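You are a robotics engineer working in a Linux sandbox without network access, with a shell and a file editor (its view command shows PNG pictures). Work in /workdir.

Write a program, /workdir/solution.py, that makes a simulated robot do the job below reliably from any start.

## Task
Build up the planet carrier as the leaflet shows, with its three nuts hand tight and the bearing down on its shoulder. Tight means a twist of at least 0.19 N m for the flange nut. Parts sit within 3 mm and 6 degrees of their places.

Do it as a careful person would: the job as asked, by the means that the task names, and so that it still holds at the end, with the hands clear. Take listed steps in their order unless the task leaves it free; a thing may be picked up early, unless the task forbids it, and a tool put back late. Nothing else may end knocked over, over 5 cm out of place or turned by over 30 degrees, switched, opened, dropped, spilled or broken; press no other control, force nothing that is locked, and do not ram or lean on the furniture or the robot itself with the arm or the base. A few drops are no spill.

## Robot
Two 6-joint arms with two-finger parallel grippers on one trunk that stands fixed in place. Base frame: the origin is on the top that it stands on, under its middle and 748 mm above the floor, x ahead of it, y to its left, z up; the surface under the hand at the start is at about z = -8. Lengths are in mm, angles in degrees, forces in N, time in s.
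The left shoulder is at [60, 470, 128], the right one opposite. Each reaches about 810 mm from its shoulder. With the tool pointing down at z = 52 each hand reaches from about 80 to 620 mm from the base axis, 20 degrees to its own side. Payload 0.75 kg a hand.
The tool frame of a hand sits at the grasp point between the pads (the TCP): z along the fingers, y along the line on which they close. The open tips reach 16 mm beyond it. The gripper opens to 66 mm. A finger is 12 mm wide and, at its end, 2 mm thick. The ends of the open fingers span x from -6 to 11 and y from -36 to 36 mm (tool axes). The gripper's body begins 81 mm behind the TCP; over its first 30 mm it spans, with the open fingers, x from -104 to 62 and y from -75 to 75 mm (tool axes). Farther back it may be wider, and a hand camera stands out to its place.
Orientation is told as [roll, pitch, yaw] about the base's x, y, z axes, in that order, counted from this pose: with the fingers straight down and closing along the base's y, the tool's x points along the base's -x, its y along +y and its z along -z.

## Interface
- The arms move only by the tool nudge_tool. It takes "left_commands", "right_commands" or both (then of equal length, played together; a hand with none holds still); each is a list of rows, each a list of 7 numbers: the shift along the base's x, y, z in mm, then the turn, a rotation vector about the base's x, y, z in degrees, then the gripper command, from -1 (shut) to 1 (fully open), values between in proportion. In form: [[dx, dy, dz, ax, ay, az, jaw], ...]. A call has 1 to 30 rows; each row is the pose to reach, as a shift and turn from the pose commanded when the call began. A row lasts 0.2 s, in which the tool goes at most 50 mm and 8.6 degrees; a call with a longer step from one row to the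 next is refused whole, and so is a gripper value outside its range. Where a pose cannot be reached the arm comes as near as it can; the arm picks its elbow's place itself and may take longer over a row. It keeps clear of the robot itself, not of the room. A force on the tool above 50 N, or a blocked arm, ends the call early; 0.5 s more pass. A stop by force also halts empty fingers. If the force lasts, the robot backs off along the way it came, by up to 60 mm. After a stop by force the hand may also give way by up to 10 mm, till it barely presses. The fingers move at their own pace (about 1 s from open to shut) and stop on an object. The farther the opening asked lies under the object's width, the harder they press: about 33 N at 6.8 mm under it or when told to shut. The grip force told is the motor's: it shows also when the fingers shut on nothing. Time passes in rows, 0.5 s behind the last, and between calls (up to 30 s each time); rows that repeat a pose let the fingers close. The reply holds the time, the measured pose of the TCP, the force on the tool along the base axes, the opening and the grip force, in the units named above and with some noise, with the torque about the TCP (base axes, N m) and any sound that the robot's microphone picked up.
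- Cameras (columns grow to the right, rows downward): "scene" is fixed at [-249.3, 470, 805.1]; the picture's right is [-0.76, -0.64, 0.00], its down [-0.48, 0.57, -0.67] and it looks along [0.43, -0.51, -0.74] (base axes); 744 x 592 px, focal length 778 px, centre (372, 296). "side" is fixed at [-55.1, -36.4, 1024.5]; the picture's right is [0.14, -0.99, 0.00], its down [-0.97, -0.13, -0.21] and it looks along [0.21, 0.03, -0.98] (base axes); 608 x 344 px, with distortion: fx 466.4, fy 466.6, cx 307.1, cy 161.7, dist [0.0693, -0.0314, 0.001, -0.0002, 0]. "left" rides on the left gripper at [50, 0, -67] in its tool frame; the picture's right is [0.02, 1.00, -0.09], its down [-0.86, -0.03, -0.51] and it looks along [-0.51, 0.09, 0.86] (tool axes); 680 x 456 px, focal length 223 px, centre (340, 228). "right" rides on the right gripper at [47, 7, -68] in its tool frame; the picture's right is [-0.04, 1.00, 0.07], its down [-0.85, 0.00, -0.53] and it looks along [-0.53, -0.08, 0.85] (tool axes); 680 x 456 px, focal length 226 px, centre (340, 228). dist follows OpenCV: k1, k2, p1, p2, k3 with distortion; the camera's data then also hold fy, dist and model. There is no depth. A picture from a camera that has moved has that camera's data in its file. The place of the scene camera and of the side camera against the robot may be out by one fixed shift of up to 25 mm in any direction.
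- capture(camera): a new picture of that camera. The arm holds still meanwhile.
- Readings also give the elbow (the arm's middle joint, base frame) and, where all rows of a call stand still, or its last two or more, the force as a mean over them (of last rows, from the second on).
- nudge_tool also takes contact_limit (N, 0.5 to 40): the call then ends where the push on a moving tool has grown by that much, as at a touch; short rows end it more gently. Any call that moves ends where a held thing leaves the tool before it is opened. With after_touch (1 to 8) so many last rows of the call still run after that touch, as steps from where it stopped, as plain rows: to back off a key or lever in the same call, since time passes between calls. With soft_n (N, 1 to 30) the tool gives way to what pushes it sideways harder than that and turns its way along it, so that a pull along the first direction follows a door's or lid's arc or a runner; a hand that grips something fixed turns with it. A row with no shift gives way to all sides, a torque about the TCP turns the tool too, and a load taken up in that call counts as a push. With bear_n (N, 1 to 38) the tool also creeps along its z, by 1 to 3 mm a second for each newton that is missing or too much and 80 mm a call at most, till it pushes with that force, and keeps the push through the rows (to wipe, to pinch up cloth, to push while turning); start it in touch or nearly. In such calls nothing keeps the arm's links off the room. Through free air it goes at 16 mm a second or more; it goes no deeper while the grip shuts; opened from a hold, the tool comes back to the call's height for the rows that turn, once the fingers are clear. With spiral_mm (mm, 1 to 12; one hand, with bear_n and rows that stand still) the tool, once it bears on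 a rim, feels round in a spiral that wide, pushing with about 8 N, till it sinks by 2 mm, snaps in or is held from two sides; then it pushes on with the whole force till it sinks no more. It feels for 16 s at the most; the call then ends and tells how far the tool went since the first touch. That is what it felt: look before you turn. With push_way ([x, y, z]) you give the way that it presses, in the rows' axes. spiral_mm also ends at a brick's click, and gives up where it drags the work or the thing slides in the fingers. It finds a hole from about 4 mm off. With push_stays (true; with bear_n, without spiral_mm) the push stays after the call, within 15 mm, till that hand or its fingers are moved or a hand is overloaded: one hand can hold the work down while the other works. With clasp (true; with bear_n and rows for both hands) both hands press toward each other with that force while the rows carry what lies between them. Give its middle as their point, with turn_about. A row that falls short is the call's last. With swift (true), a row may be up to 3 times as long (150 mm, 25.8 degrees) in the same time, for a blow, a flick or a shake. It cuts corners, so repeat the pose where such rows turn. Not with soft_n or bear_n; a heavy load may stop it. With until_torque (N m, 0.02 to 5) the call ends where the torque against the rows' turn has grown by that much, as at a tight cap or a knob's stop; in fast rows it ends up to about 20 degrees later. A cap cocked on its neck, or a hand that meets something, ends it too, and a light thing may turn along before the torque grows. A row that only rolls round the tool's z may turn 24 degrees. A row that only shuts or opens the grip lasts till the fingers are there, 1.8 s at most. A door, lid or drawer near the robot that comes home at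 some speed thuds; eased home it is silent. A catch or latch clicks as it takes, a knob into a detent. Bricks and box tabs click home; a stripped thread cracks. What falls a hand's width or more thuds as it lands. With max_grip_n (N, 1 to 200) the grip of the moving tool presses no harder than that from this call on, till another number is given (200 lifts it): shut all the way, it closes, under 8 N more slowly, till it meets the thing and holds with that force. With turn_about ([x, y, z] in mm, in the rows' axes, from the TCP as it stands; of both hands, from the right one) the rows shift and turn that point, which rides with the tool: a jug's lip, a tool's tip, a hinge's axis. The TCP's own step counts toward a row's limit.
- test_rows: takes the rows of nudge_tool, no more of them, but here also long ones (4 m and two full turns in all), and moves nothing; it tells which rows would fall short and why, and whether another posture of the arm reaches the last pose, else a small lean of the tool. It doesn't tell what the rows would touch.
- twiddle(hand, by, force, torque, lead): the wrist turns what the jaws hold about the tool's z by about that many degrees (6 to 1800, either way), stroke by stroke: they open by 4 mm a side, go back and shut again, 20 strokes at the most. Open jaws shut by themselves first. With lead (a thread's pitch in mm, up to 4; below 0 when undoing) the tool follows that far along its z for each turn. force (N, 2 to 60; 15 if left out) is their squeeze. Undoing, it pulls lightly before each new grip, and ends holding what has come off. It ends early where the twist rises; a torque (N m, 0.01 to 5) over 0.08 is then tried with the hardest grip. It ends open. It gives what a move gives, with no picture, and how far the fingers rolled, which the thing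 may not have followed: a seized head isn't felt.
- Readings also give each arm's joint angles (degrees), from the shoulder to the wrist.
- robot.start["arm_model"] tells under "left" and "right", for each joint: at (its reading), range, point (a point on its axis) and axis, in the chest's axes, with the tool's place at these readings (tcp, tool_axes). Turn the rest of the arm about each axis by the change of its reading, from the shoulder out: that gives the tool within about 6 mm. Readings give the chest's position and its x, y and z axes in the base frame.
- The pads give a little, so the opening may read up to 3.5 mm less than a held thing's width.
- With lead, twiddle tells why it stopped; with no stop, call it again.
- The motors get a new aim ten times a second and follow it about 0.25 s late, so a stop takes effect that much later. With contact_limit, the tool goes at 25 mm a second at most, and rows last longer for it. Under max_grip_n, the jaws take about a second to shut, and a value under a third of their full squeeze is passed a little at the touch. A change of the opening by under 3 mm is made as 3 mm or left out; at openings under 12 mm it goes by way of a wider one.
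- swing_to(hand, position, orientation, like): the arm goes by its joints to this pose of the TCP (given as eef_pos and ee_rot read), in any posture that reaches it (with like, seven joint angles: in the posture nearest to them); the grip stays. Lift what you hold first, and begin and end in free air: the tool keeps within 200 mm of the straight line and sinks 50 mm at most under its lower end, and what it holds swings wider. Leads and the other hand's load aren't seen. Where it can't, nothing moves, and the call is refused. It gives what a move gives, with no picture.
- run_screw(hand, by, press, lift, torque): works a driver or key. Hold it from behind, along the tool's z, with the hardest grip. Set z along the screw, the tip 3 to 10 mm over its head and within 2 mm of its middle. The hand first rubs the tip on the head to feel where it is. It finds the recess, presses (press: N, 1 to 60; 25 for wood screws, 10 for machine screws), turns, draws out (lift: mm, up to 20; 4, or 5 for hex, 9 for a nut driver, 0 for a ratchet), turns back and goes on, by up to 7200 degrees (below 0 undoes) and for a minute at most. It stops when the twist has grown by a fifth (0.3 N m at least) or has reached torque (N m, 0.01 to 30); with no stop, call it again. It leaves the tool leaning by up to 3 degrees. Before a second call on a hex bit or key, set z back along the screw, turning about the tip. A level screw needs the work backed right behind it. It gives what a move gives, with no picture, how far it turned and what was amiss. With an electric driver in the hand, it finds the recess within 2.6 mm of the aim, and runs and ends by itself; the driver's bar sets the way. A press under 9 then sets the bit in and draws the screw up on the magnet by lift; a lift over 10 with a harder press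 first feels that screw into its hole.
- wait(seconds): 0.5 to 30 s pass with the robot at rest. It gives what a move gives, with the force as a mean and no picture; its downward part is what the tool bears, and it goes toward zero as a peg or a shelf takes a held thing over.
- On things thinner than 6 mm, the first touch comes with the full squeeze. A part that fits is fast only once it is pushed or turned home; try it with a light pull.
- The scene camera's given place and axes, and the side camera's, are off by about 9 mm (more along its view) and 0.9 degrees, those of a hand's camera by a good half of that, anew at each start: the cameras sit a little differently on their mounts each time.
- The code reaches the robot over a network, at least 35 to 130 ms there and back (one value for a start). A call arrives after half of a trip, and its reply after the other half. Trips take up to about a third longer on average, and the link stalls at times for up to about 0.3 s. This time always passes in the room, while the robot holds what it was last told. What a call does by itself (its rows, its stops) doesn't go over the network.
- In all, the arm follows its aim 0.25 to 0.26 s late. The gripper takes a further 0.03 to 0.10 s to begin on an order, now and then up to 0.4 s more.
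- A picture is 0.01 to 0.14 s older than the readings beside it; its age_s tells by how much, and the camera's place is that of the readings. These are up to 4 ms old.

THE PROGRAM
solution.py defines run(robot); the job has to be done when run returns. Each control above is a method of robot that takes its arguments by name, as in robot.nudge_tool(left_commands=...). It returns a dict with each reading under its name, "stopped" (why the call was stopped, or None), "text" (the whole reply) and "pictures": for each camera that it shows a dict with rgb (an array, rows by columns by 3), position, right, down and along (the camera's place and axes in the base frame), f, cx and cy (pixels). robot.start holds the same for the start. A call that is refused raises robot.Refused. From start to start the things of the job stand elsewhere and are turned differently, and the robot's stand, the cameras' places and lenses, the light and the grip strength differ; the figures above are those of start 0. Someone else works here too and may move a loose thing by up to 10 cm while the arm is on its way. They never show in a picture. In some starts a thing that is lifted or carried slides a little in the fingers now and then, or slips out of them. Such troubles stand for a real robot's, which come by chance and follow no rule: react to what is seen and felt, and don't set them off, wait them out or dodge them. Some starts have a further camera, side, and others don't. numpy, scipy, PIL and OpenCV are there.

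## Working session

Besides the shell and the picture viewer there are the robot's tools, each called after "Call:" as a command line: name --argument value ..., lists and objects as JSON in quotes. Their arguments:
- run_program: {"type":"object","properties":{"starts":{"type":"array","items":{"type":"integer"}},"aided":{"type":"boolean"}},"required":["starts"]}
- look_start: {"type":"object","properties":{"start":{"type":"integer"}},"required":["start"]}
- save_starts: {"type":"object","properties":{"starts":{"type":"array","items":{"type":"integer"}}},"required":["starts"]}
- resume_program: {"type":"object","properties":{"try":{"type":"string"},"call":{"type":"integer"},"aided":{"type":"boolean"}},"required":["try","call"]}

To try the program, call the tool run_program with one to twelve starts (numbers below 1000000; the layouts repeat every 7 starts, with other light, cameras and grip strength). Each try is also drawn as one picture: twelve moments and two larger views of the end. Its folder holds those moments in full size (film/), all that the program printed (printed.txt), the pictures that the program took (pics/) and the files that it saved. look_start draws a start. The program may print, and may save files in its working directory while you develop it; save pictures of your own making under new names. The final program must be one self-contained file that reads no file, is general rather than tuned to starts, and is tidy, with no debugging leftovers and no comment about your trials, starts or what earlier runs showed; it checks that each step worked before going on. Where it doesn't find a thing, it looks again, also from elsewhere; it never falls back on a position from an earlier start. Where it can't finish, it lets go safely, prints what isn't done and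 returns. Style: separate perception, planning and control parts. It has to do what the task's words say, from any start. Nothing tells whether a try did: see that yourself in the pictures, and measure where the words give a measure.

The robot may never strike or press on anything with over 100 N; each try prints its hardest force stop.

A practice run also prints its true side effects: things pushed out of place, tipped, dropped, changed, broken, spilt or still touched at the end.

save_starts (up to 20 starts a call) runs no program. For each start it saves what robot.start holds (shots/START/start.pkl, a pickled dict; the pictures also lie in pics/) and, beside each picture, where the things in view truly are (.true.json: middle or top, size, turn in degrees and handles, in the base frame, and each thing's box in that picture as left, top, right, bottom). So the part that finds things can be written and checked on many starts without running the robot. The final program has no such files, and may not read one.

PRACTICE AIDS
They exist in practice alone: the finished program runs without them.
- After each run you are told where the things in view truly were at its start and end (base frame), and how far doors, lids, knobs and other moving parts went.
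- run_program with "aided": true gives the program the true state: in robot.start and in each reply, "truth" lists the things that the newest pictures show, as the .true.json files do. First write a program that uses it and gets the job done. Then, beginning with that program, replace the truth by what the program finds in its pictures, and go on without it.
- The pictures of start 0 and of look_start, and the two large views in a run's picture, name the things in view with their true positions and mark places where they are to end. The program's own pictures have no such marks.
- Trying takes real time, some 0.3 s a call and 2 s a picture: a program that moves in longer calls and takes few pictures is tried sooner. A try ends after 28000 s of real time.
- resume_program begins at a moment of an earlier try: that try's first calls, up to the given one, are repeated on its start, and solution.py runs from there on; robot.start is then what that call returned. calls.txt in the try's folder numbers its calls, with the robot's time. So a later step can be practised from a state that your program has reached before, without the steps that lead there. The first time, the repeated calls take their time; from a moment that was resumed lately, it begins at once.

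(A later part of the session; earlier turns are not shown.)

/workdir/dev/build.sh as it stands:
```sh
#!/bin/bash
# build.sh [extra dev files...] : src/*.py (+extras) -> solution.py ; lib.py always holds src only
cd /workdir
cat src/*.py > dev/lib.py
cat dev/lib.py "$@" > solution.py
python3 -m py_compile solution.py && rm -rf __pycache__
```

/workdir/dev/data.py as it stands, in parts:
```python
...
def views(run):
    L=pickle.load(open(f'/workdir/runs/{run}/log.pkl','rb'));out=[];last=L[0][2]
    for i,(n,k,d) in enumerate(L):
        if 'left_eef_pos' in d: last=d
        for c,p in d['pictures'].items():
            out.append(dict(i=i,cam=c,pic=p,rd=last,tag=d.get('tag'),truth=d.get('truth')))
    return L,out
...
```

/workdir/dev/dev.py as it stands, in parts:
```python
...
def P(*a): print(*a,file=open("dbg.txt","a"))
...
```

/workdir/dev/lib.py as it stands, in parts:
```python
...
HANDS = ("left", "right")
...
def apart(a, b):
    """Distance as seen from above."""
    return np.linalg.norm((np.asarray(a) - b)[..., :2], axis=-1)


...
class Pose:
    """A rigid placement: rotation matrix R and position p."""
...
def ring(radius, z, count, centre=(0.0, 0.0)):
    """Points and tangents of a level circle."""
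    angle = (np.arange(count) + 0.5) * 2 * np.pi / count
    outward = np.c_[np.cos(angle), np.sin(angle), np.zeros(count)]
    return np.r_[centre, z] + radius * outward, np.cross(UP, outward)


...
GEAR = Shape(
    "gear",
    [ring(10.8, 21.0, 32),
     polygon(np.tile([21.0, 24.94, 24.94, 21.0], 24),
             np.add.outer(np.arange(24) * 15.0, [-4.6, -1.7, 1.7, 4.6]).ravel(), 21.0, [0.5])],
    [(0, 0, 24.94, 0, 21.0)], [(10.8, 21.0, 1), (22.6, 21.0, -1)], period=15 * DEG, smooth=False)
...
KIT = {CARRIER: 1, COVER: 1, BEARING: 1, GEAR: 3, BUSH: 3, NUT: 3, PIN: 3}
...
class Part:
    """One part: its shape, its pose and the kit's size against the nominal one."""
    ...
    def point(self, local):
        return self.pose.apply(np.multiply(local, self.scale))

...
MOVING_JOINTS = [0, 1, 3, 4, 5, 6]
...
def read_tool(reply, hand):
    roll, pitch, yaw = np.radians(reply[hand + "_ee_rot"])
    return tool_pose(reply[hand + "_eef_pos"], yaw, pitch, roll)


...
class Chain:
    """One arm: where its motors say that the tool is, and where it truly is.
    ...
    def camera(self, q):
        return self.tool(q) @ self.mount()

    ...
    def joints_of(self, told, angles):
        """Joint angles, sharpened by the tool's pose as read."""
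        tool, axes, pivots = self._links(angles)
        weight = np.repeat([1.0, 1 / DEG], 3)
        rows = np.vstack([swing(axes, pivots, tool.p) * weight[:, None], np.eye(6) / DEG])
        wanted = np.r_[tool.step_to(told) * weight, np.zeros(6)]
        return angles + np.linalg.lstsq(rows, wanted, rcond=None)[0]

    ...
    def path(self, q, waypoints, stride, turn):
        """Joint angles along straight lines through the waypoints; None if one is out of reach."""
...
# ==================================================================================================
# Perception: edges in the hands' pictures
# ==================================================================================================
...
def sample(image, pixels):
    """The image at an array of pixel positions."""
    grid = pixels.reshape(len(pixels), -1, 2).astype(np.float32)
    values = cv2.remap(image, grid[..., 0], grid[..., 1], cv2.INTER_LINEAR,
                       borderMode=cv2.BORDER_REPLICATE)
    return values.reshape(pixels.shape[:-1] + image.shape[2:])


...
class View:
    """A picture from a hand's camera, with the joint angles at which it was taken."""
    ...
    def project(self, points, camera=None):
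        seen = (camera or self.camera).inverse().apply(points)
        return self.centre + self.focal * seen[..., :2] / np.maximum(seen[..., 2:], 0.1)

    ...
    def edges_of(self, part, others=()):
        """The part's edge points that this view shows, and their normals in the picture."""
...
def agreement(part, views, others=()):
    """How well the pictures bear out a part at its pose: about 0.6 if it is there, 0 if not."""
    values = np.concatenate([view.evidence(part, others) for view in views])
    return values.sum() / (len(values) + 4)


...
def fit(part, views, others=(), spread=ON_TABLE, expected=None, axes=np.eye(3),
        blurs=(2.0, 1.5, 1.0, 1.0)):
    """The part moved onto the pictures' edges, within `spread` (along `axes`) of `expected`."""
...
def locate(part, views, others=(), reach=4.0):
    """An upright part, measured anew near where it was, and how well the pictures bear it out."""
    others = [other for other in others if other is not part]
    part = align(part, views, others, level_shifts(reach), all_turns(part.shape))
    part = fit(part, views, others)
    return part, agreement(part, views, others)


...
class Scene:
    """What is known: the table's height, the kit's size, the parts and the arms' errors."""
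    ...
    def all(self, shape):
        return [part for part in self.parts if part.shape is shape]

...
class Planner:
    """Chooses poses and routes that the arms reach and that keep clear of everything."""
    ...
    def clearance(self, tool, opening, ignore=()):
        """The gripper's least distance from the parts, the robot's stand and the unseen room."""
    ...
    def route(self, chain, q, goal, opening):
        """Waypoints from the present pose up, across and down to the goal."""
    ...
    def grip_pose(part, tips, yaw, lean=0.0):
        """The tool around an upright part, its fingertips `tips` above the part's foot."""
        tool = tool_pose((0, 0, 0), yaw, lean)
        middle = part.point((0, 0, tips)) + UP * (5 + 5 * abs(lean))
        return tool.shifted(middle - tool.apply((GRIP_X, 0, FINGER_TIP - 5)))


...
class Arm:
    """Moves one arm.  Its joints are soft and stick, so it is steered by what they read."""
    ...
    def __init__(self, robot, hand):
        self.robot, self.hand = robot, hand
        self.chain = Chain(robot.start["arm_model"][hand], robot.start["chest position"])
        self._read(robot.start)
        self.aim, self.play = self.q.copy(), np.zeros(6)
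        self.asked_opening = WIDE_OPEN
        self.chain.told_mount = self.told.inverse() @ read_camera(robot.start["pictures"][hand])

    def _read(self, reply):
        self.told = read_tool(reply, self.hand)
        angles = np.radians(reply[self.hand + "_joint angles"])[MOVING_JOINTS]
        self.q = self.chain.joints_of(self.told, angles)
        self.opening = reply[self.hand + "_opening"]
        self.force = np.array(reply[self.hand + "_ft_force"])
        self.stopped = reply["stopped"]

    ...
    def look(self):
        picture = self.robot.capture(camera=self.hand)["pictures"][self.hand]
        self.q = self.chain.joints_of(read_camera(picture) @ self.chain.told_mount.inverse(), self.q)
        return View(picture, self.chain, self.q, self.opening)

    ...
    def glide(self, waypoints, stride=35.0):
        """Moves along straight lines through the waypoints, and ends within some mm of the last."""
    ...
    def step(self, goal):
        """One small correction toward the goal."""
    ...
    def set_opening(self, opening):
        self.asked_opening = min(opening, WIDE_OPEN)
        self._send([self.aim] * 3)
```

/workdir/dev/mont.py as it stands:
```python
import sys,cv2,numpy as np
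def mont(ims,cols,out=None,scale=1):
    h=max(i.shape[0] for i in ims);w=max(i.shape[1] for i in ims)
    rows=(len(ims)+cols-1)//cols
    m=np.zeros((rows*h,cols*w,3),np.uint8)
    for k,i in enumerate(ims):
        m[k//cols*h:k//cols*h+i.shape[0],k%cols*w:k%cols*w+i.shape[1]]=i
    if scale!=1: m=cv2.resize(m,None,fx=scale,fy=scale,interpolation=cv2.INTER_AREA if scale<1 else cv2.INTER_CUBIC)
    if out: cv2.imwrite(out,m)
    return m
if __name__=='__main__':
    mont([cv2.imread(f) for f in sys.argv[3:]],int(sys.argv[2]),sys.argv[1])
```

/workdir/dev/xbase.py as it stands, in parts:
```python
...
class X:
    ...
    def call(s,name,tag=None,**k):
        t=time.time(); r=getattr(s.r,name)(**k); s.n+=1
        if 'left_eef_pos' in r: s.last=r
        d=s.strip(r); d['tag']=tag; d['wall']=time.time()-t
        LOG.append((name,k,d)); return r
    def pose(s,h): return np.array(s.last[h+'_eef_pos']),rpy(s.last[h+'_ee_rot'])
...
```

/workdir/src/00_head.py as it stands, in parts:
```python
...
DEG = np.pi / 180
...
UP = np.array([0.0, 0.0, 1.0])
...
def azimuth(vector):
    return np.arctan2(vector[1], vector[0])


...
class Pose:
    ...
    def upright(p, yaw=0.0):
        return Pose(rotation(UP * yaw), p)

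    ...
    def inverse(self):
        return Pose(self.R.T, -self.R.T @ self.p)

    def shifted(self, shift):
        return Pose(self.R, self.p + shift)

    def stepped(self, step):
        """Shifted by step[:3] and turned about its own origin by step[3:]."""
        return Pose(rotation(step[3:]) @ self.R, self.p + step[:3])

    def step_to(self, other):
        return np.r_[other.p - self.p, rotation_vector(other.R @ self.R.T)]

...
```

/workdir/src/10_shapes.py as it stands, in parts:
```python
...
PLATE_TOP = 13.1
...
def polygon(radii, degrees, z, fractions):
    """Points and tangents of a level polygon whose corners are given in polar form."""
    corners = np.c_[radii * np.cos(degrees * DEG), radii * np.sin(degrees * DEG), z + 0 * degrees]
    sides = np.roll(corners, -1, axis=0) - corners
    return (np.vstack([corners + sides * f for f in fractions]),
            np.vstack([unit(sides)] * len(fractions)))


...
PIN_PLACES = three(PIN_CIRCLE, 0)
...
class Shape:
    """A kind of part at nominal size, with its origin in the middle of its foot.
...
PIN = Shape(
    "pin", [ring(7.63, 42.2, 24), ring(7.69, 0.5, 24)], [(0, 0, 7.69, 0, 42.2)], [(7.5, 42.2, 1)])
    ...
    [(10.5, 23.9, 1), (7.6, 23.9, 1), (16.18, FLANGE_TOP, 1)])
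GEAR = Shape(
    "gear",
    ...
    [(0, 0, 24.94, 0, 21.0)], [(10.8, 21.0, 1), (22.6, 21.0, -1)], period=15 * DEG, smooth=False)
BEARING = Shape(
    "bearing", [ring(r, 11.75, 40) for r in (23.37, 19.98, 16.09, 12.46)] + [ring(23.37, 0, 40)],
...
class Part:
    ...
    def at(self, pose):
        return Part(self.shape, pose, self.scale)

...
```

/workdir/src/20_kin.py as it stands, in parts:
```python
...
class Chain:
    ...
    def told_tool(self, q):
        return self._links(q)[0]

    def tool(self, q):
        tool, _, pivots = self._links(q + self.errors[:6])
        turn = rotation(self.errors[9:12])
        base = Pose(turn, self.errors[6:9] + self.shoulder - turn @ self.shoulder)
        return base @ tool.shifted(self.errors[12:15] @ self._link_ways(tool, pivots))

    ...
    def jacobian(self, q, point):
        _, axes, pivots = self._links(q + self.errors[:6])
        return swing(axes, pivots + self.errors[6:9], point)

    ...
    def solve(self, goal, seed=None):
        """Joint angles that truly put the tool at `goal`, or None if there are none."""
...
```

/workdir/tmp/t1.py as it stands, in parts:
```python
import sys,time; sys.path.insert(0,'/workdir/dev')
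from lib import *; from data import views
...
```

View /workdir/tmp/a.png

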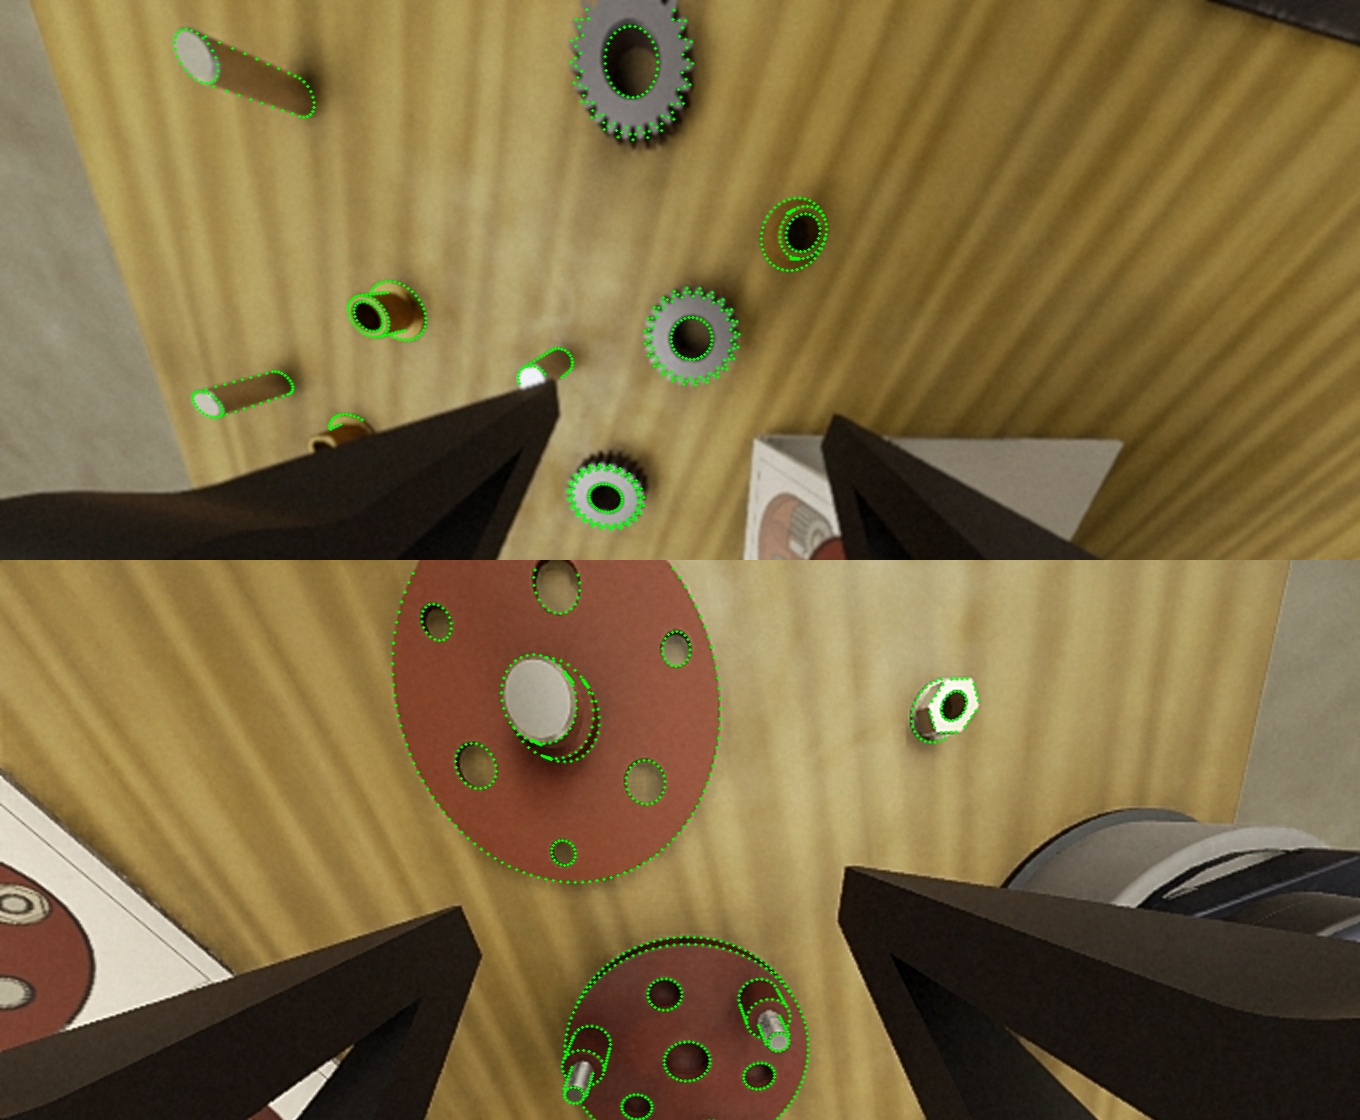

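```bash
cd /workdir && cat > dev/off.py <<'E'
"""offline helpers: load(run) -> L, chains, scene, mk(i) view of call i"""
import sys,pickle,time; sys.path.insert(0,'/workdir/dev')
from lib import *
from mont import mont
np.set_printoptions(precision=2,suppress=True,linewidth=220)
SH={s.name:s for s in KIT}
def load(run,state=None):
    L=pickle.load(open(f'/workdir/runs/{run}/log.pkl','rb')); st=L[0][2]
    A,table,scale,parts,model=pickle.load(open(f'/workdir/runs/{state or run}/state.pkl','rb'))[:5]
    ch={h:Chain(model[h],st['chest position']) for h in HANDS}; S=Scene(ch.values())
    for h,a in zip(HANDS,A): ch[h].errors=a[0]; ch[h].told_mount=Pose(a[1],a[2])
    S.table,S.scale=table,scale; S.parts=[Part(SH[n],Pose(R,p),scale) for n,R,p in parts]
    def qof(i,h):
        rd=next(d for _,_,d in L[i::-1] if 'left_eef_pos' in d)
        return ch[h].joints_of(read_tool(rd,h),np.radians(rd[h+'_joint angles'])[MOVING_JOINTS]),rd
    def mk(i):
        h=L[i][1]['camera']; q,rd=qof(i,h)
        v=View(L[i][2]['pictures'][h],ch[h],q,rd[h+'_opening']); v.rgb=np.asarray(L[i][2]['pictures'][h]['rgb']); v.n=i; v.hand=h
        return v
    mk.q=qof; mk.all=[i for i,l in enumerate(L) if l[0]=='capture' and l[1]['camera'] in HANDS]
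    return L,ch,S,mk
def draw(view,parts,k=2,others=None,crop=None):
    im=cv2.resize(np.ascontiguousarray(view.rgb[...,::-1]),None,fx=k,fy=k,interpolation=cv2.INTER_CUBIC)
    for p in parts:
        pts,_=view.edges_of(p,parts if others is None else others)
        if len(pts):
            for u in (view.project(pts)+.5)*k-.5: cv2.circle(im,tuple(int(v) for v in np.round(u*8)),8,(0,255,0),-1,cv2.LINE_AA,3)
    if crop is not None:
        c,w=crop; u=(view.project(np.array(c))+.5)*k
        im=cv2.getRectSubPix(im,(w,w),(float(int(u[0]))+.5,float(int(u[1]))+.5))
    return im
E
cat > tmp/t2.py <<'E'
import sys; sys.path.insert(0,'/workdir/dev')
from off import *
L,ch,S,mk=load('007_start3')
V=[mk(i) for i in mk.all if 33<=i<=51]
for g in S.all(GEAR):
    v=min((v for v in V if len(v.edges_of(g)[0])>120),key=lambda v:apart(v.camera.p,g.pose.p))
    for r in (20,21,22,23,24,25):
        pts=g.point(ring(r,21,360)[0]); s=sample(v.image,v.project(pts))[:,0]
        F=np.abs(np.fft.rfft(s))[10:40]; print(r,10+F.argmax(),round(F.max()/180,2),end=' | ')
    print()
E
python3 tmp/t2.py
```

```text
20 22 0.03 | 21 22 0.07 | 22 22 0.12 | 23 22 0.14 | 24 22 0.14 | 25 22 0.1 | 
20 23 0.03 | 21 23 0.08 | 22 23 0.14 | 23 23 0.17 | 24 23 0.15 | 25 23 0.1 | 
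20 23 0.03 | 21 23 0.1 | 22 23 0.2 | 23 23 0.26 | 24 23 0.29 | 25 23 0.25 | 
```

```bash
cd /workdir && cat > tmp/t2.py <<'E'
import sys; sys.path.insert(0,'/workdir/dev')
from off import *
L,ch,S,mk=load('007_start3')
V=[mk(i) for i in mk.all if 4<=i<=51]
ims=[]
for g in S.all(GEAR):
  for v in sorted((v for v in V if len(v.edges_of(g)[0])>126),key=lambda v:np.linalg.norm(v.camera.p-g.pose.p))[:3]:
    x,y=np.meshgrid(np.linspace(-30,30,360),np.linspace(-30,30,360))
    px=v.project(g.point(np.dstack([x,y,0*x+21])))
    ims.append(cv2.remap(np.ascontiguousarray(v.rgb[...,::-1]),np.float32(px[...,0]),np.float32(px[...,1]),cv2.INTER_CUBIC))
    pts=g.point(ring(23.5,21,360)[0]); s=sample(v.image,v.project(pts))[:,0]
    print(np.abs(np.fft.rfft(s))[19:27]/180)
mont(ims,3,'tmp/a.png')
E
python3 tmp/t2.py
```

```text
[0.01 0.03 0.04 0.14 0.09 0.04 0.02 0.02]
[0.02 0.04 0.05 0.17 0.07 0.04 0.04 0.02]
[0.   0.02 0.06 0.12 0.1  0.02 0.02 0.  ]
[0.01 0.01 0.01 0.11 0.17 0.05 0.02 0.01]
[0.01 0.03 0.12 0.16 0.09 0.02 0.04 0.03]
[0.01 0.03 0.09 0.12 0.06 0.02 0.01 0.  ]
[0.05 0.07 0.1  0.18 0.41 0.31 0.08 0.03]
[0.04 0.05 0.06 0.22 0.1  0.05 0.02 0.01]
[0.01 0.04 0.02 0.05 0.28 0.14 0.06 0.01]
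```

View /workdir/tmp/a.png

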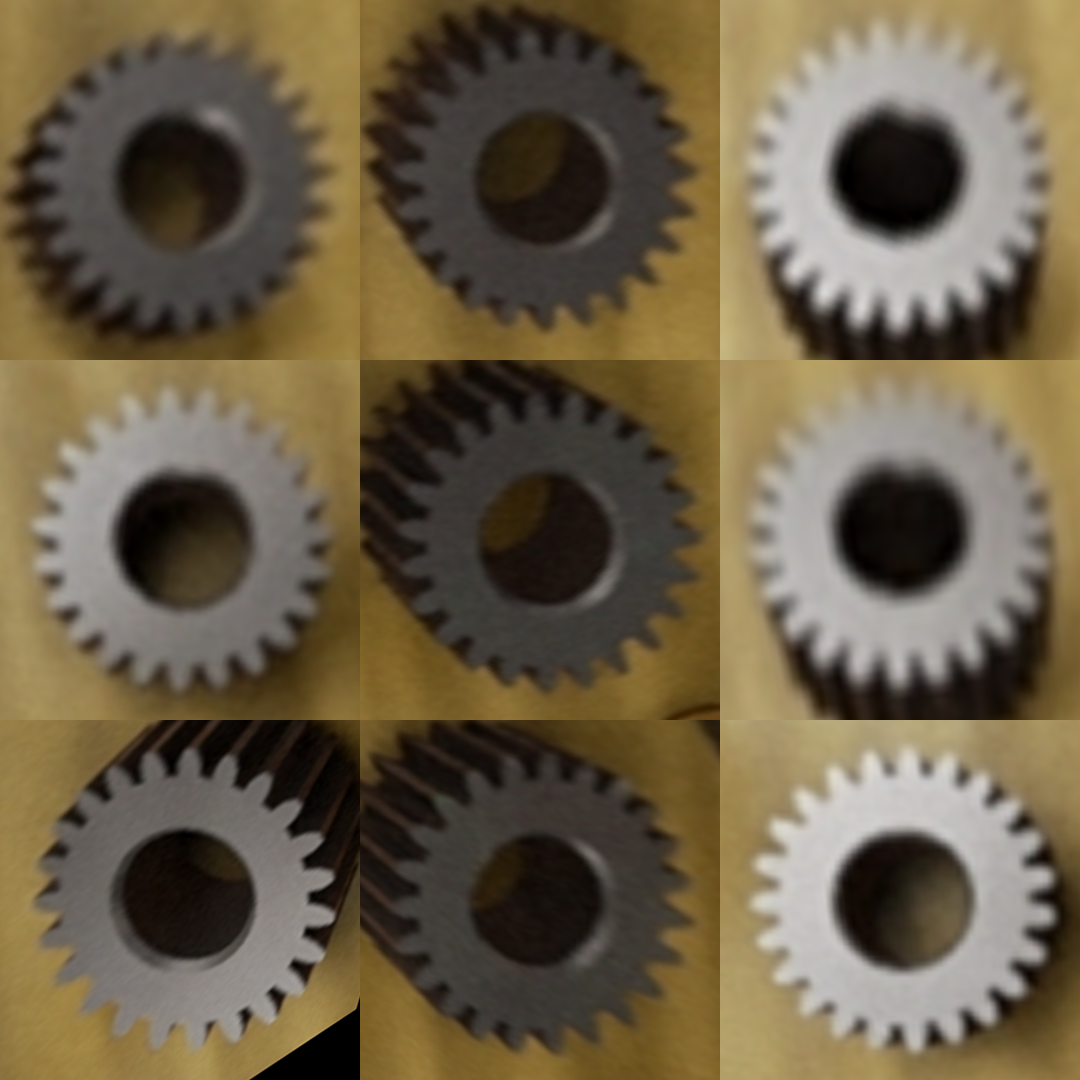

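```bash
cd /workdir && python3 - <<'E'
s=open('src/10_shapes.py').read()
a=s.index('GEAR = Shape(');b=s.index('BEARING = Shape(')
s=s[:a]+'''TEETH = 23
GEAR = Shape(
    "gear",
    [ring(11.6, 22.0, 48),
     polygon(np.tile([20.6, 23.0, 25.0, 25.0, 23.0, 20.6], TEETH),
             np.add.outer(np.arange(TEETH) * 360 / TEETH, [-4.8, -3.9, -1.6, 1.6, 3.9, 4.8]).ravel(),
             22.0, [0.5])],
    [(0, 0, 25.0, 0, 22.0)], [(11.3, 22.0, 1), (22.6, 22.0, -1)], period=2 * np.pi / TEETH,
    smooth=False)
'''+s[b:]
open('src/10_shapes.py','w').write(s)
E
cat > dev/res.py <<'E'
def travel(arm,pl,goal): arm.glide(pl.route(arm.chain,arm.aim,goal,arm.opening))
def restore(robot,run):
    A,table,scale,parts,model=pickle.load(open(f'/workdir/runs/{run}/state.pkl','rb'))[:5]
    pic=dict(right=[1,0,0],down=[0,1,0],along=[0,0,1],position=[0,0,0])
    robot.start=dict(robot.start,arm_model=model,pictures=dict(left=pic,right=pic))
    arms=[Arm(robot,h) for h in HANDS]; S=Scene(a.chain for a in arms); SH={s.name:s for s in KIT}
    for a,x in zip(arms,A): a.chain.errors=x[0]; a.chain.told_mount=Pose(x[1],x[2]); a.aim=x[3]
    S.table,S.scale=table,scale; S.parts=[Part(SH[n],Pose(R,p),scale) for n,R,p in parts]
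    return arms,S,Planner(S)
E
cat > dev/m2.py <<'E'
def show(a,goal,t=''):
    m=goal.step_to(a.tool); P(a.robot.n,t,'err',m[:3],m[3:]/DEG,'lag',(a.aim-a.q)/DEG,'F',a.force,a.opening,a.stopped or '')
def pick(a,S,pl,part,tips,width):
    nat=azimuth(part.pose.p-a.chain.shoulder)
    C=[(min(pl.clearance(pl.grip_pose(part,tips,nat+t*DEG),width+16,[part]),12)-abs(t)*.02,t) for t in range(-120,121,10)]
    c,t=max(C); P('yaw',t,c); yaw=nat+t*DEG
    g=pl.grip_pose(part,tips,yaw); up=part.height-tips+20
    a.asked_opening=66; travel(a,pl,g.shifted(UP*up)); show(a,g.shifted(UP*up),'hover')
    for k in range(2):
        v=a.look(); p,sc=locate(part,[v],S.parts); P('loc',p.pose.p-part.pose.p,sc); part.pose=p.pose; draw(v,S.parts,'hover')
        g=pl.grip_pose(part,tips,yaw); a.step(g.shifted(UP*up)); show(a,g.shifted(UP*up),'hover')
    a.asked_opening=min(66,width+16)
    for z in (up*.7,up*.4,5,0,0):
        a.step(g.shifted(UP*z)); show(a,g.shifted(UP*z),'down')
    v=a.look(); p,sc=locate(part,[v],S.parts); P('loc',p.pose.p-part.pose.p,sc); draw(v,S.parts,'around')
    a.set_opening(0); show(a,g,'shut')
    v=a.look(); p,sc=locate(part,[v],S.parts); P('loc',p.pose.p-part.pose.p,sc); draw(v,[p],'shut')
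    S.parts.remove(part); hold=a.tool.inverse()@p.pose; P('hold',hold.p,hold.R[:,2]/DEG)
    a.glide([g.shifted(UP*60)],15)
    return hold
def held(a,S,part,hold,v):
    p=fit(part.at(v.tool@hold),[v],spread=np.r_[3,2,.4,3*DEG,3*DEG,.2]); hold=v.tool.inverse()@p.pose
    P('hold',hold.p,hold.R[:,2]/DEG,agreement(p,[v])); return p,hold
def main(robot):
    arms,S,pl=restore(robot,'007_start3'); a=arms[0]
    part=S.all(PIN)[1]; hold=pick(a,S,pl,part,24,16)
    car=S.carrier
    def goal(z,off=(0,0)):
        p=car.point((*PIN_PLACES[0],PLATE_TOP))+(*off,z)
        t=Pose.upright(p)@hold.inverse(); want=azimuth(p-a.chain.shoulder)+np.pi
        return Pose.upright(p,want-t.yaw)@hold.inverse()
    travel(a,pl,goal(50))
    for z in (50,25,12,6):
        a.step(goal(z)); show(a,goal(z),f'z{z}')
        v=a.look(); p,hold=held(a,S,part,hold,v); c=fit(car,[v],[p]); P('car',c.pose.p-car.pose.p,(c.pose.yaw-car.pose.yaw)/DEG); car.pose=c.pose; draw(v,[p,car],'over')
    for off in [(0,0),(.8,0),(0,-1.2),(-1.6,0),(0,2)]:
        P('off',off)
        for z in (8,6,5,4,3,2,0,-2,-4,-6,-8):
            a.step(goal(z,off)); show(a,goal(0),f'z{z}')
            if a.tool.p[2]-goal(z).p[2]>3: break
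        v=a.look(); p,hold=held(a,S,part,hold,v); c=fit(car,[v],[p]); P('car',c.pose.p-car.pose.p,(c.pose.yaw-car.pose.yaw)/DEG); car.pose=c.pose; draw(v,[p,car],'in')
        a.glide([goal(15)],8)
        v=a.look(); p,hold=held(a,S,part,hold,v); c=fit(car,[v],[p]); P('car',c.pose.p-car.pose.p,(c.pose.yaw-car.pose.yaw)/DEG); car.pose=c.pose; draw(v,[p,car],'out')
E
dev/build.sh dev/dev.py dev/res.py dev/m2.py; tail -3 runs/007_start3/calls.txt | cut -c1-200
```

```text
102 124.0 s nudge_tool
103 124.1 s capture
104 126.4 s nudge_tool
```

Call:
resume_program --try "007_start3" --call 104 --aided true

```text
start 3: the program ran to its end; ended at 191 s after 73 calls; force stops 0; side effects: pc pin0 is still touched; picture: runs/008_start3/film.png
truly, at the start (base frame, mm): planet pin middle [206.0, 202.0, 16.0], turned -106.0 degrees; flanged bush middle [77.0, 130.0, 7.0], turned -111.0 degrees; planet gear middle [242.0, 130.0, 6.0], turned -89.0 degrees; planet pin middle [38.0, 158.0, 16.0], turned -100.0 degrees; flanged bush middle [118.0, 213.0, 7.0], turned -64.0 degrees; planet gear middle [277.0, 230.0, 6.0], turned -96.0 degrees; planet pin middle [87.0, 299.0, 16.0], turned -85.0 degrees; flanged bush middle [315.0, 282.0, 7.0], turned -97.0 degrees; planet gear middle [236.0, 326.0, 6.0], turned -74.0 degrees; carrier cover middle [188.0, -174.0, 14.0], turned -88.0 degrees; blue-sealed bearing middle [209.0, -387.0, 1.0], turned -74.0 degrees; flange nut middle [53.0, -119.0, 2.0], turned -112.0 degrees; flange nut middle [-4.0, -199.0, 2.0], turned -67.0 degrees; flange nut middle [55.0, -308.0, 2.0], turned -83.0 degrees; leaflet middle [462.0, -23.0, 136.0], turned -80.0 degrees; planet carrier middle [201.0, -19.0, 24.0],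 turned -67.0 degrees
truly, at the end (base frame, mm): planet pin middle [230.0, 2.0, 37.0], turned -113.0 degrees; flanged bush middle [77.0, 130.0, 7.0], turned -111.0 degrees; planet gear middle [242.0, 130.0, 6.0], turned -89.0 degrees; planet pin middle [38.0, 158.0, 16.0], turned -100.0 degrees; flanged bush middle [118.0, 213.0, 7.0], turned -64.0 degrees; planet gear middle [277.0, 230.0, 6.0], turned -96.0 degrees; planet pin middle [87.0, 299.0, 16.0], turned -85.0 degrees; flanged bush middle [315.0, 282.0, 7.0], turned -97.0 degrees; planet gear middle [236.0, 326.0, 6.0], turned -74.0 degrees; carrier cover middle [188.0, -174.0, 14.0], turned -88.0 degrees; blue-sealed bearing middle [209.0, -387.0, 1.0], turned -74.0 degrees; flange nut middle [53.0, -119.0, 2.0], turned -112.0 degrees; flange nut middle [-4.0, -199.0, 2.0], turned -67.0 degrees; flange nut middle [55.0, -308.0, 2.0], turned -83.0 degrees; planet carrier middle [200.0, -17.0, 24.0], turned -65.0 degrees; leaflet middle [462.0, -23.0, 136.0], turned -80.0 degrees
```

```bash
cd /workdir; sed 's/  */ /g; s/\[ /[/g' runs/008_start3/dbg.txt | cut -c1-170
```

```text
yaw 0 12.0
1 hover err [1.3 0.58 4.23] [-0.67 0. -0.21] lag [0.47 0.77 0.01 -0.39 -0.19 0.88] F [0.4 -0.3 1.4] 65.9 
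loc [-0.02 0.51 -0.01] 0.64967984
3 hover err [1.42 1.96 -1.07] [-0.08 -0.15 0.23] lag [0.78 0.93 -0.22 -0.36 0.15 0.91] F [1.3 -0.1 1.4] 65.9 
loc [-0.11 0.17 0.01] 0.6298354
5 hover err [-2.88 2.16 -2.02] [0.54 0.23 0.05] lag [0.44 0.86 -1.09 -0.14 0.2 0.46] F [-1. 1.9 -0.1] 65.9 
6 down err [0.31 -4.11 2.77] [-0.56 -0.32 -0.05] lag [-0.28 0.92 -0.53 -0.12 0.03 -0.11] F [-0.8 0.9 1.1] 32.0 
7 down err [0.95 -0.88 1.09] [-0.61 -0.03 -0.18] lag [-0.03 1.16 -0.59 -0.53 0.39 0.51] F [-1.2 -0.3 1.5] 32.0 
8 down err [2.39 -0.6 0.07] [0.09 -0.11 0.08] lag [0.61 0.88 -0.2 -0.55 0.25 0.87] F [0.3 -0.4 2. ] 32.0 
9 down err [-1.34 0.51 0.95] [0.16 -0.09 0.03] lag [0.34 1.13 -0.29 -0.16 0. 0.45] F [1.5 -0.7 2.1] 32.0 
10 down err [-1.2 0.5 -1.35] [0.29 0.09 -0.19] lag [-0.25 0.94 -0.78 -0.09 -0.03 0.1 ] F [-0.6 2.2 0.4] 32.0 
loc [0.06 -0.35 0. ] 0.66991085
12 shut err [-1.6 0.87 -1.85] [0.4 0.24 -0.3 ] lag [-0.23 0.87 -0.8 -0.19 -0.1 0.29] F [-1.4 1.4 3.2] 13.4 
loc [-0.36 -0.88 0.01] 0.59424585
hold [0.04 0.52 36.62] [0.59 -0.12 -57.29]
16 z50 err [-0.39 4.21 -4.33] [0.87 0.4 -0.1 ] lag [0.47 0.51 -1.7 -0.36 0.58 -0. ] F [-1.8 5.7 -1.3] 13.4 
hold [-0.27 0.42 36.5 ] [1.53 -0.27 -57.27] 0.67731714
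car [0.23 -0.02 -0.03] 0.016479405816597344
18 z25 err [1.18 -2.23 2.07] [-0.58 -0.23 -0.11] lag [0.4 0.53 -0.92 -0.23 0.59 0.44] F [0.6 -0.9 0.9] 13.4 
hold [-0.12 0.52 36.37] [1.55 -0.32 -57.27] 0.63943297
car [-0.33 0.25 0.03] -0.003989345499107003
20 z12 err [1.04 1.1 0.63] [-0.27 -0.4 0.08] lag [0.36 1. -1.65 -0.11 1.19 0.31] F [0.9 -1.1 0.6] 13.4 
hold [-0.01 0.28 36.21] [1.51 -0.3 -57.28] 0.65361017
car [0.3 -0.11 0.14] 0.023095484104592355
22 z6 err [-0.26 -0.21 -0.93] [-0.2 0.06 0.09] lag [0.24 1.05 -2.35 -0.1 1.51 -0.03] F [-1.4 2.8 0.3] 13.4 
hold [0.23 0.63 36.04] [1.32 -0.76 -57.28] 0.718652
car [-0.12 0.06 -0.26] -0.009856218362930656
off (0, 0)
24 z8 err [-1.96 1.73 5.03] [0.88 0.24 -0.11] lag [-0.16 -0.32 -2.37 -0.06 1.01 -0.09] F [-1. 2. -1.7] 13.4 
25 z6 err [-0.88 -1.84 9.59] [-0.49 -0.15 -0.26] lag [-0.31 -0.93 -1.77 -0.09 0.83 0.03] F [-0.2 -2.1 -2.7] 13.4 
hold [0.18 0.7 35.91] [1.62 -0.95 -57.27] 0.6599711
car [-0.09 0.1 0.25] -0.00016979762713029763
hold [0.1 0.6 35.76] [1.79 -0.82 -57.26] 0.6376622
car [0.05 -0.21 -0.02] 0.004434662538814808
off (0.8, 0)
29 z8 err [-0.32 3.15 4.47] [0.64 0.15 -0.03] lag [-0.24 0.46 -1.83 -0.2 0.98 0.18] F [-2.6 6.2 -0.3] 13.4 
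30 z6 err [1.03 -0.67 5.65] [0.14 0.18 0.09] lag [-0.14 0.14 -1.33 -0.12 0.4 0.25] F [-2.9 5. -1.1] 13.4 
31 z5 err [1.65 -0.79 2.77] [-0.17 -0.09 0.15] lag [0.31 -0.97 -0.99 -0.3 0.67 0.24] F [2.5 -7.3 -0.8] 13.4 
32 z4 err [0.84 -0.58 3.69] [-0.14 0.14 -0.08] lag [0.36 -1.05 -0.94 -0.32 0.94 0.27] F [2.4 -6.9 -0.9] 13.4 
33 z3 err [0.79 2.73 0.87] [0.53 0.08 0.03] lag [0.42 -0.78 -1.01 -0.39 0.66 0.65] F [3.2 -7.1 -0.4] 13.4 
34 z2 err [0.3 1.74 0.69] [0.36 -0.01 0.08] lag [0.39 -0.09 -1.78 -0.05 0.65 0.58] F [-0.4 1.3 -1.8] 13.4 
35 z0 err [0.62 0.43 0.63] [-0.01 -0.14 0.14] lag [-0.05 0.09 -1.98 0.07 0.73 0.14] F [-1.9 3.3 0.1] 13.4 
36 z-2 err [0.05 -0.68 0.8 ] [-0.32 -0.02 0.12] lag [-0.12 0.42 -1.95 -0.03 0.73 -0.24] F [-1.6 2.5 -0.7] 13.4 
37 z-4 err [0.47 -1.38 0.63] [-0.58 -0.01 -0.02] lag [-0.13 0.86 -1.46 -0.43 0.7 -0.08] F [-0.9 1.6 3.6] 13.4 
hold [0.41 0.6 35.6 ] [1.53 -0.9 -57.27] 0.71601945
car [0. 0.04 -0.01] -0.023266146285601374
hold [0.08 0.59 35.4 ] [2.13 -0.78 -57.25] 0.6038211
car [0.01 -0.1 -0.23] 0.03859176678950095
off (0, -1.2)
41 z8 err [-0.17 1.78 7.22] [0.32 0.27 -0.04] lag [0.38 0.3 -1.93 -0.34 0.69 0.33] F [-0.2 4.7 -2.2] 13.4 
42 z6 err [1.47 -1.8 9.61] [-0.34 -0.05 0.1 ] lag [0.54 0.54 -1.63 -0.42 0.29 0.35] F [-2. 5.7 0.2] 13.4 
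hold [0.44 0.43 35.34] [1.92 -0.51 -57.26] 0.70953864
car [-0.07 -0.15 0.29] -0.06290983980210005
hold [-0.1 0.85 35.16] [2.68 -1. -57.22] 0.61728346
car [0.15 0. 0.14] 0.04238014942627874
off (-1.6, 0)
46 z8 err [-1.2 2.3 7.4] [0.35 -0.01 -0.19] lag [0.26 0.5 -1.78 -0.01 0.76 -0.05] F [-1.8 6.1 -1. ] 13.4 
47 z6 err [-1.37 -0.59 7.21] [-0.28 0.13 -0.12] lag [0.34 0.6 -1.71 -0.24 0.61 0.35] F [-1.9 5.2 -0.1] 13.4 
48 z5 err [-0.85 -1.31 5.72] [-0.43 -0.02 -0.13] lag [0.42 0.63 -1.21 -0.58 0.88 0.43] F [-0.1 0.6 0.3] 13.4 
49 z4 err [-1.08 0.77 3.25] [0.03 0.01 -0.09] lag [0.51 0.67 -1.44 -0.58 1.24 0.44] F [0.4 -0.9 1.3] 13.4 
50 z3 err [-2.11 1.17 2.42] [0.33 0.02 -0.23] lag [0.47 0.67 -1.97 -0.39 0.96 0.33] F [-1.5 5.9 -0.1] 13.4 
51 z2 err [-1.9 0.16 1.44] [0.1 -0.07 -0.23] lag [0. 0.64 -2.03 -0.08 0.78 0.22] F [-1.6 5.1 0.5] 13.4 
52 z0 err [-1.57 -0.84 1.37] [-0.21 -0.06 -0.19] lag [-0.02 0.72 -1.49 -0.1 0.78 0.18] F [-0.7 1. 2. ] 13.4 
53 z-2 err [0.15 -0.55 0.39] [-0.37 -0.13 -0.08] lag [0.21 0.92 -1.37 -0.24 0.85 0.34] F [0.5 0.8 2.5] 13.4 
54 z-4 err [0.46 0.62 -3.67] [-0.23 -0.27 0.11] lag [0.78 1.15 -1.7 -0.04 1.27 0.5 ] F [2.4 -0.2 1.8] 13.4 
55 z-6 err [0.45 0.49 -6.29] [0.04 -0.14 0.11] lag [0.97 1.09 -2.04 0.3 1.49 0.05] F [1.7 3.8 0. ] 13.4 
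56 z-8 err [0.16 0.58 -7.98] [0. -0.1 -0.07] lag [1.14 1.09 -1.65 0.4 1.32 0.1 ] F [2.9 -0.7 1.2] 13.4 
hold [-2.59 0.43 35.01] [6.25 0.03 -56.95] 0.69236714
car [0. 0.11 -0.28] 0.05620726445442754
hold [-1.74 0.73 35.01] [6.08 -1.83 -56.94] 0.5700786
car [-1.04 1.15 -0.05] 1.0091922820428705
off (0, 2)
60 z8 err [1.02 1.53 8.79] [-0. -0.12 0.17] lag [-0.13 0.92 -2.55 -0.18 1.16 0.13] F [-2.1 6.4 -0.5] 13.4 
61 z6 err [0.63 0.91 8.52] [-0.18 -0.07 0.18] lag [0.3 0.6 -1.66 -0.19 0.85 0.04] F [-0.2 2. 0. ] 13.4 
62 z5 err [1.23 0.4 5.13] [-0.31 -0.17 0. ] lag [0.25 0.76 -1.33 -0.25 1.01 0.15] F [0.2 0.5 1.1] 13.4 
63 z4 err [0.32 1.4 4.81] [-0.02 0.04 0. ] lag [0.32 -0.25 -0.98 -0.09 0.92 0.55] F [1.3 -5. -0.5] 13.4 
64 z3 err [0.24 1.26 2.43] [-0.2 -0.02 0.38] lag [0.26 -0.29 -0.99 -0.35 0.97 0.31] F [1.9 -5. -0.1] 13.4 
65 z2 err [-0.07 2.34 1.09] [-0.02 0.05 0.08] lag [0.27 0.26 -1.21 -0.4 1.37 0.05] F [2.3 -6.2 1.9] 13.4 
66 z0 err [-0.08 2.25 1.1 ] [-0.03 0.04 0.08] lag [0.27 0.74 -1.64 -0.45 1.28 0.35] F [-0.7 3.8 1.8] 13.4 
67 z-2 err [0.22 2.06 0.9 ] [-0.09 0.01 0.09] lag [0.27 0.97 -1.08 -0.49 0.97 0.32] F [0. -1.4 2.8] 13.4 
68 z-4 err [0.13 1.61 -4.29] [-0.41 -0.21 0.03] lag [0.29 1.23 -1.57 -0.44 1.67 0.32] F [0.7 -2.8 2. ] 13.4 
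69 z-6 err [-0.49 2.56 -7.74] [0.09 0.05 0.05] lag [-0.04 1.19 -2.26 -0.26 2.09 0.29] F [-1.1 2.1 0.1] 13.4 
70 z-8 err [-0.39 2.66 -8.74] [0.26 0.17 0.07] lag [-0.01 1.07 -2.21 -0.46 1.65 0.3 ] F [-1.5 1.2 0.5] 13.4 
hold [-3.09 1.94 34.73] [8.96 -2.68 -56.53] 0.39481443
car [-0.42 0.53 0.21] 0.6884623399619313
hold [-3.5 2.1 34.44] [9.65 -2.55 -56.42] 0.5344653
car [-0.11 0.64 -0.15] 0.4391979930921067
```

```bash
cd /workdir && cat >> dev/off.py <<'E'
def moves(L,ch,h,aim,qof):
    """per nudge of hand h: i, aim, q, tau (Nm)"""
    c=ch[h]; T=c.told_tool(aim); out=[]; e=c.errors
    for i,(n,k,d) in enumerate(L):
        if n=='nudge_tool' and h+'_commands' in k:
            r=np.array(k[h+'_commands'][-1]); T=T.stepped(np.r_[r[:3],r[3:6]*DEG]); q=qof(i,h)[0]
            c.errors=e*0; a=c.solve(T,q); J=c.jacobian(q,c.tool(q).p); c.errors=e
            tau=-J.T@np.r_[np.array(d[h+'_ft_force'])/1000,d[h+'_torque']]
            out.append((i,a,q,tau,J))
    return out
E
cat > tmp/t3.py <<'E'
import sys; sys.path.insert(0,'/workdir/dev')
from off import *
L,ch,S,mk=load('008_start3','007_start3')
aim=pickle.load(open('runs/007_start3/state.pkl','rb'))[0][0][3]
M=moves(L,ch,'left',aim,mk.q)
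A=np.array([m[1] for m in M])/DEG;Q=np.array([m[2] for m in M])/DEG;T=np.array([m[3] for m in M])
for k in range(12,44):
    print('%3d'%M[k][0],' | '.join('%5.2f %5.2f %5.2f %5.2f'%(A[k,j]-A[k-1,j],Q[k,j]-Q[k-1,j],A[k,j]-Q[k,j],T[k,j]) for j in (0,1,2,3,4)))
print(Q[20])
E
python3 tmp/t3.py
```

```text
 18 -0.06  0.00  0.40  0.12 |  1.90  1.89  0.52  0.45 |  1.12  0.33 -0.91  0.47 |  0.20  0.07 -0.23  0.10 | -2.84 -2.85  0.58  0.13
 20 -0.05 -0.01  0.36  0.19 |  0.70  0.23  1.00  0.37 |  1.71  2.45 -1.65  0.51 | -0.10 -0.22 -0.11  0.14 | -1.82 -2.43  1.19  0.23
 22 -0.14 -0.02  0.24 -0.11 |  0.86  0.81  1.05 -0.05 | -0.64  0.06 -2.35 -0.75 |  0.41  0.40 -0.10 -0.07 | -0.37 -0.68  1.51 -0.58
 24 -0.37  0.02 -0.16 -0.07 | -1.19  0.18 -0.32 -1.00 | -0.24 -0.21 -2.37 -1.06 |  0.29  0.25 -0.06 -0.07 |  0.43  0.92  1.01 -0.39
 25 -0.17 -0.01 -0.31 -0.43 | -1.15 -0.54 -0.93 -1.21 |  0.63  0.03 -1.77 -0.21 |  0.09  0.12 -0.09 -0.23 | -1.09 -0.91  0.83  0.41
 27  0.09 -0.04 -0.18 -0.35 |  0.92 -0.00 -0.01  0.41 |  0.72  0.03 -1.09  0.73 |  0.25  0.38 -0.22 -0.06 |  1.04  0.91  0.96  0.45
 29 -0.25 -0.19 -0.24 -0.11 |  1.11  0.63  0.46 -0.66 | -0.84 -0.10 -1.83 -1.95 | -0.42 -0.44 -0.20 -0.11 |  0.18  0.16  0.98 -1.29
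 30  0.03 -0.07 -0.14 -0.47 |  0.13  0.45  0.14 -0.96 | -0.56 -1.05 -1.33 -1.85 |  0.29  0.21 -0.12 -0.18 | -0.43  0.15  0.40 -1.06
 31  0.44 -0.01  0.31 -0.16 | -1.16 -0.05 -0.97  0.21 |  1.00  0.65 -0.99  1.94 | -0.32 -0.14 -0.30 -0.10 | -0.73 -0.99  0.67  1.52
 32  0.05  0.00  0.36 -0.06 | -0.15 -0.07 -1.05  0.24 | -0.01 -0.05 -0.94  1.92 |  0.18  0.20 -0.32  0.01 |  0.51  0.24  0.94  1.56
 33  0.05 -0.01  0.42  0.18 |  0.24 -0.03 -0.78  0.42 |  0.57  0.63 -1.01  2.07 | -0.38 -0.30 -0.39  0.11 | -0.27  0.01  0.66  1.51
 34  0.06  0.10  0.39  0.03 |  0.71  0.02 -0.09 -1.09 | -0.78 -0.01 -1.78 -0.95 |  0.32 -0.02 -0.05  0.02 | -0.23 -0.22  0.65 -0.32
 35 -0.42  0.01 -0.05 -0.29 |  0.18 -0.00  0.09 -0.33 | -0.19  0.01 -1.98 -1.10 |  0.14  0.01  0.07 -0.13 | -0.31 -0.39  0.73 -0.80
 36 -0.05  0.02 -0.12 -0.26 |  0.31 -0.01  0.42 -0.65 |  0.02 -0.01 -1.95 -1.07 |  0.13  0.23 -0.03 -0.09 | -0.22 -0.22  0.73 -0.61
 37 -0.07 -0.05 -0.13 -0.12 |  0.45  0.01  0.86  1.61 |  0.51  0.02 -1.46  0.41 | -0.30  0.10 -0.43 -0.10 | -0.29 -0.26  0.70 -0.46
 39  0.17  0.03  0.01  0.02 | -1.78 -0.09 -0.82 -0.24 |  0.30  0.14 -1.31  0.81 |  0.31  0.02 -0.14 -0.00 |  1.66  1.61  0.75  0.85
 41  0.33 -0.04  0.38  0.74 |  1.19  0.07  0.30 -1.42 | -1.87 -1.25 -1.93 -1.81 | -0.33 -0.13 -0.34  0.23 |  0.75  0.81  0.69 -0.81
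 42  0.15 -0.00  0.54  0.05 |  0.38  0.15  0.54 -0.43 | -0.46 -0.76 -1.63 -1.69 | -0.14 -0.07 -0.42  0.06 | -0.53 -0.13  0.30 -1.27
 44 -0.31  0.10  0.13 -0.04 | -1.16 -0.04 -0.58 -0.62 |  1.63  1.39 -1.39  0.63 |  0.07 -0.06 -0.29 -0.02 |  0.45 -0.17  0.92  0.87
 46  0.15  0.02  0.26  0.30 |  1.19  0.11  0.50 -0.96 | -1.47 -1.08 -1.78 -2.00 |  0.34  0.07 -0.01  0.07 |  0.84  1.00  0.76 -1.20
 47  0.08 -0.01  0.34  0.03 |  0.27  0.18  0.60 -0.56 | -0.23 -0.29 -1.71 -1.64 |  0.14  0.37 -0.24  0.06 | -0.57 -0.42  0.61 -1.17
 48  0.09  0.01  0.42  0.02 |  0.16  0.13  0.63  0.09 |  0.56  0.06 -1.21 -0.10 | -0.42 -0.08 -0.58  0.01 | -0.10 -0.38  0.88 -0.13
 49  0.08 -0.01  0.51  0.01 |  0.09  0.04  0.67  0.69 |  0.19  0.42 -1.44  0.59 | -0.14 -0.14 -0.58 -0.01 |  0.32 -0.03  1.24  0.13
 50  0.09  0.13  0.47  0.33 |  0.11  0.11  0.67 -0.52 | -0.54 -0.01 -1.97 -1.69 |  0.09 -0.10 -0.39  0.07 | -0.08  0.19  0.96 -1.16
 51 -0.44  0.02  0.00  0.17 |  0.06  0.09  0.64 -0.22 | -0.04  0.02 -2.03 -1.40 |  0.30 -0.00 -0.08  0.05 | -0.53 -0.35  0.78 -1.09
 52 -0.06 -0.04 -0.02 -0.07 |  0.09  0.01  0.72  0.91 |  0.52 -0.02 -1.49  0.21 |  0.10  0.12 -0.10 -0.01 | -0.28 -0.28  0.78 -0.26
 53  0.04 -0.19  0.21  0.45 |  0.20 -0.00  0.92  1.24 |  0.31  0.20 -1.37  0.55 | -0.15 -0.01 -0.24  0.15 | -0.30 -0.37  0.85 -0.13
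 54  0.56 -0.01  0.78  1.09 |  0.33  0.11  1.15  0.97 |  0.29  0.61 -1.70  0.75 |  0.02 -0.18 -0.04  0.45 | -0.23 -0.64  1.27  0.14
 55  0.17 -0.01  0.97  1.46 |  0.35  0.41  1.09 -0.10 | -0.56 -0.21 -2.04 -0.69 |  0.37  0.03  0.30  0.60 |  0.32  0.09  1.49 -0.42
 56  0.18  0.01  1.14  1.28 |  0.07  0.06  1.09  0.77 |  0.62  0.23 -1.65  0.81 |  0.14  0.05  0.40  0.59 | -0.47 -0.30  1.32  0.31
 58 -0.72  0.18  0.24  0.40 |  0.49  0.55  1.03 -0.74 | -5.47 -4.23 -2.89 -2.07 | -1.32 -0.49 -0.43  0.14 |  7.84  7.58  1.58 -1.42
 60 -0.98 -0.62 -0.13  0.21 |  0.50  0.61  0.92 -0.84 | -0.56 -0.90 -2.55 -2.01 |  1.50  1.25 -0.18  0.10 | -0.62 -0.20  1.16 -1.38
[69.58 37.8  68.65 -1.82 76.83 -5.82]
```

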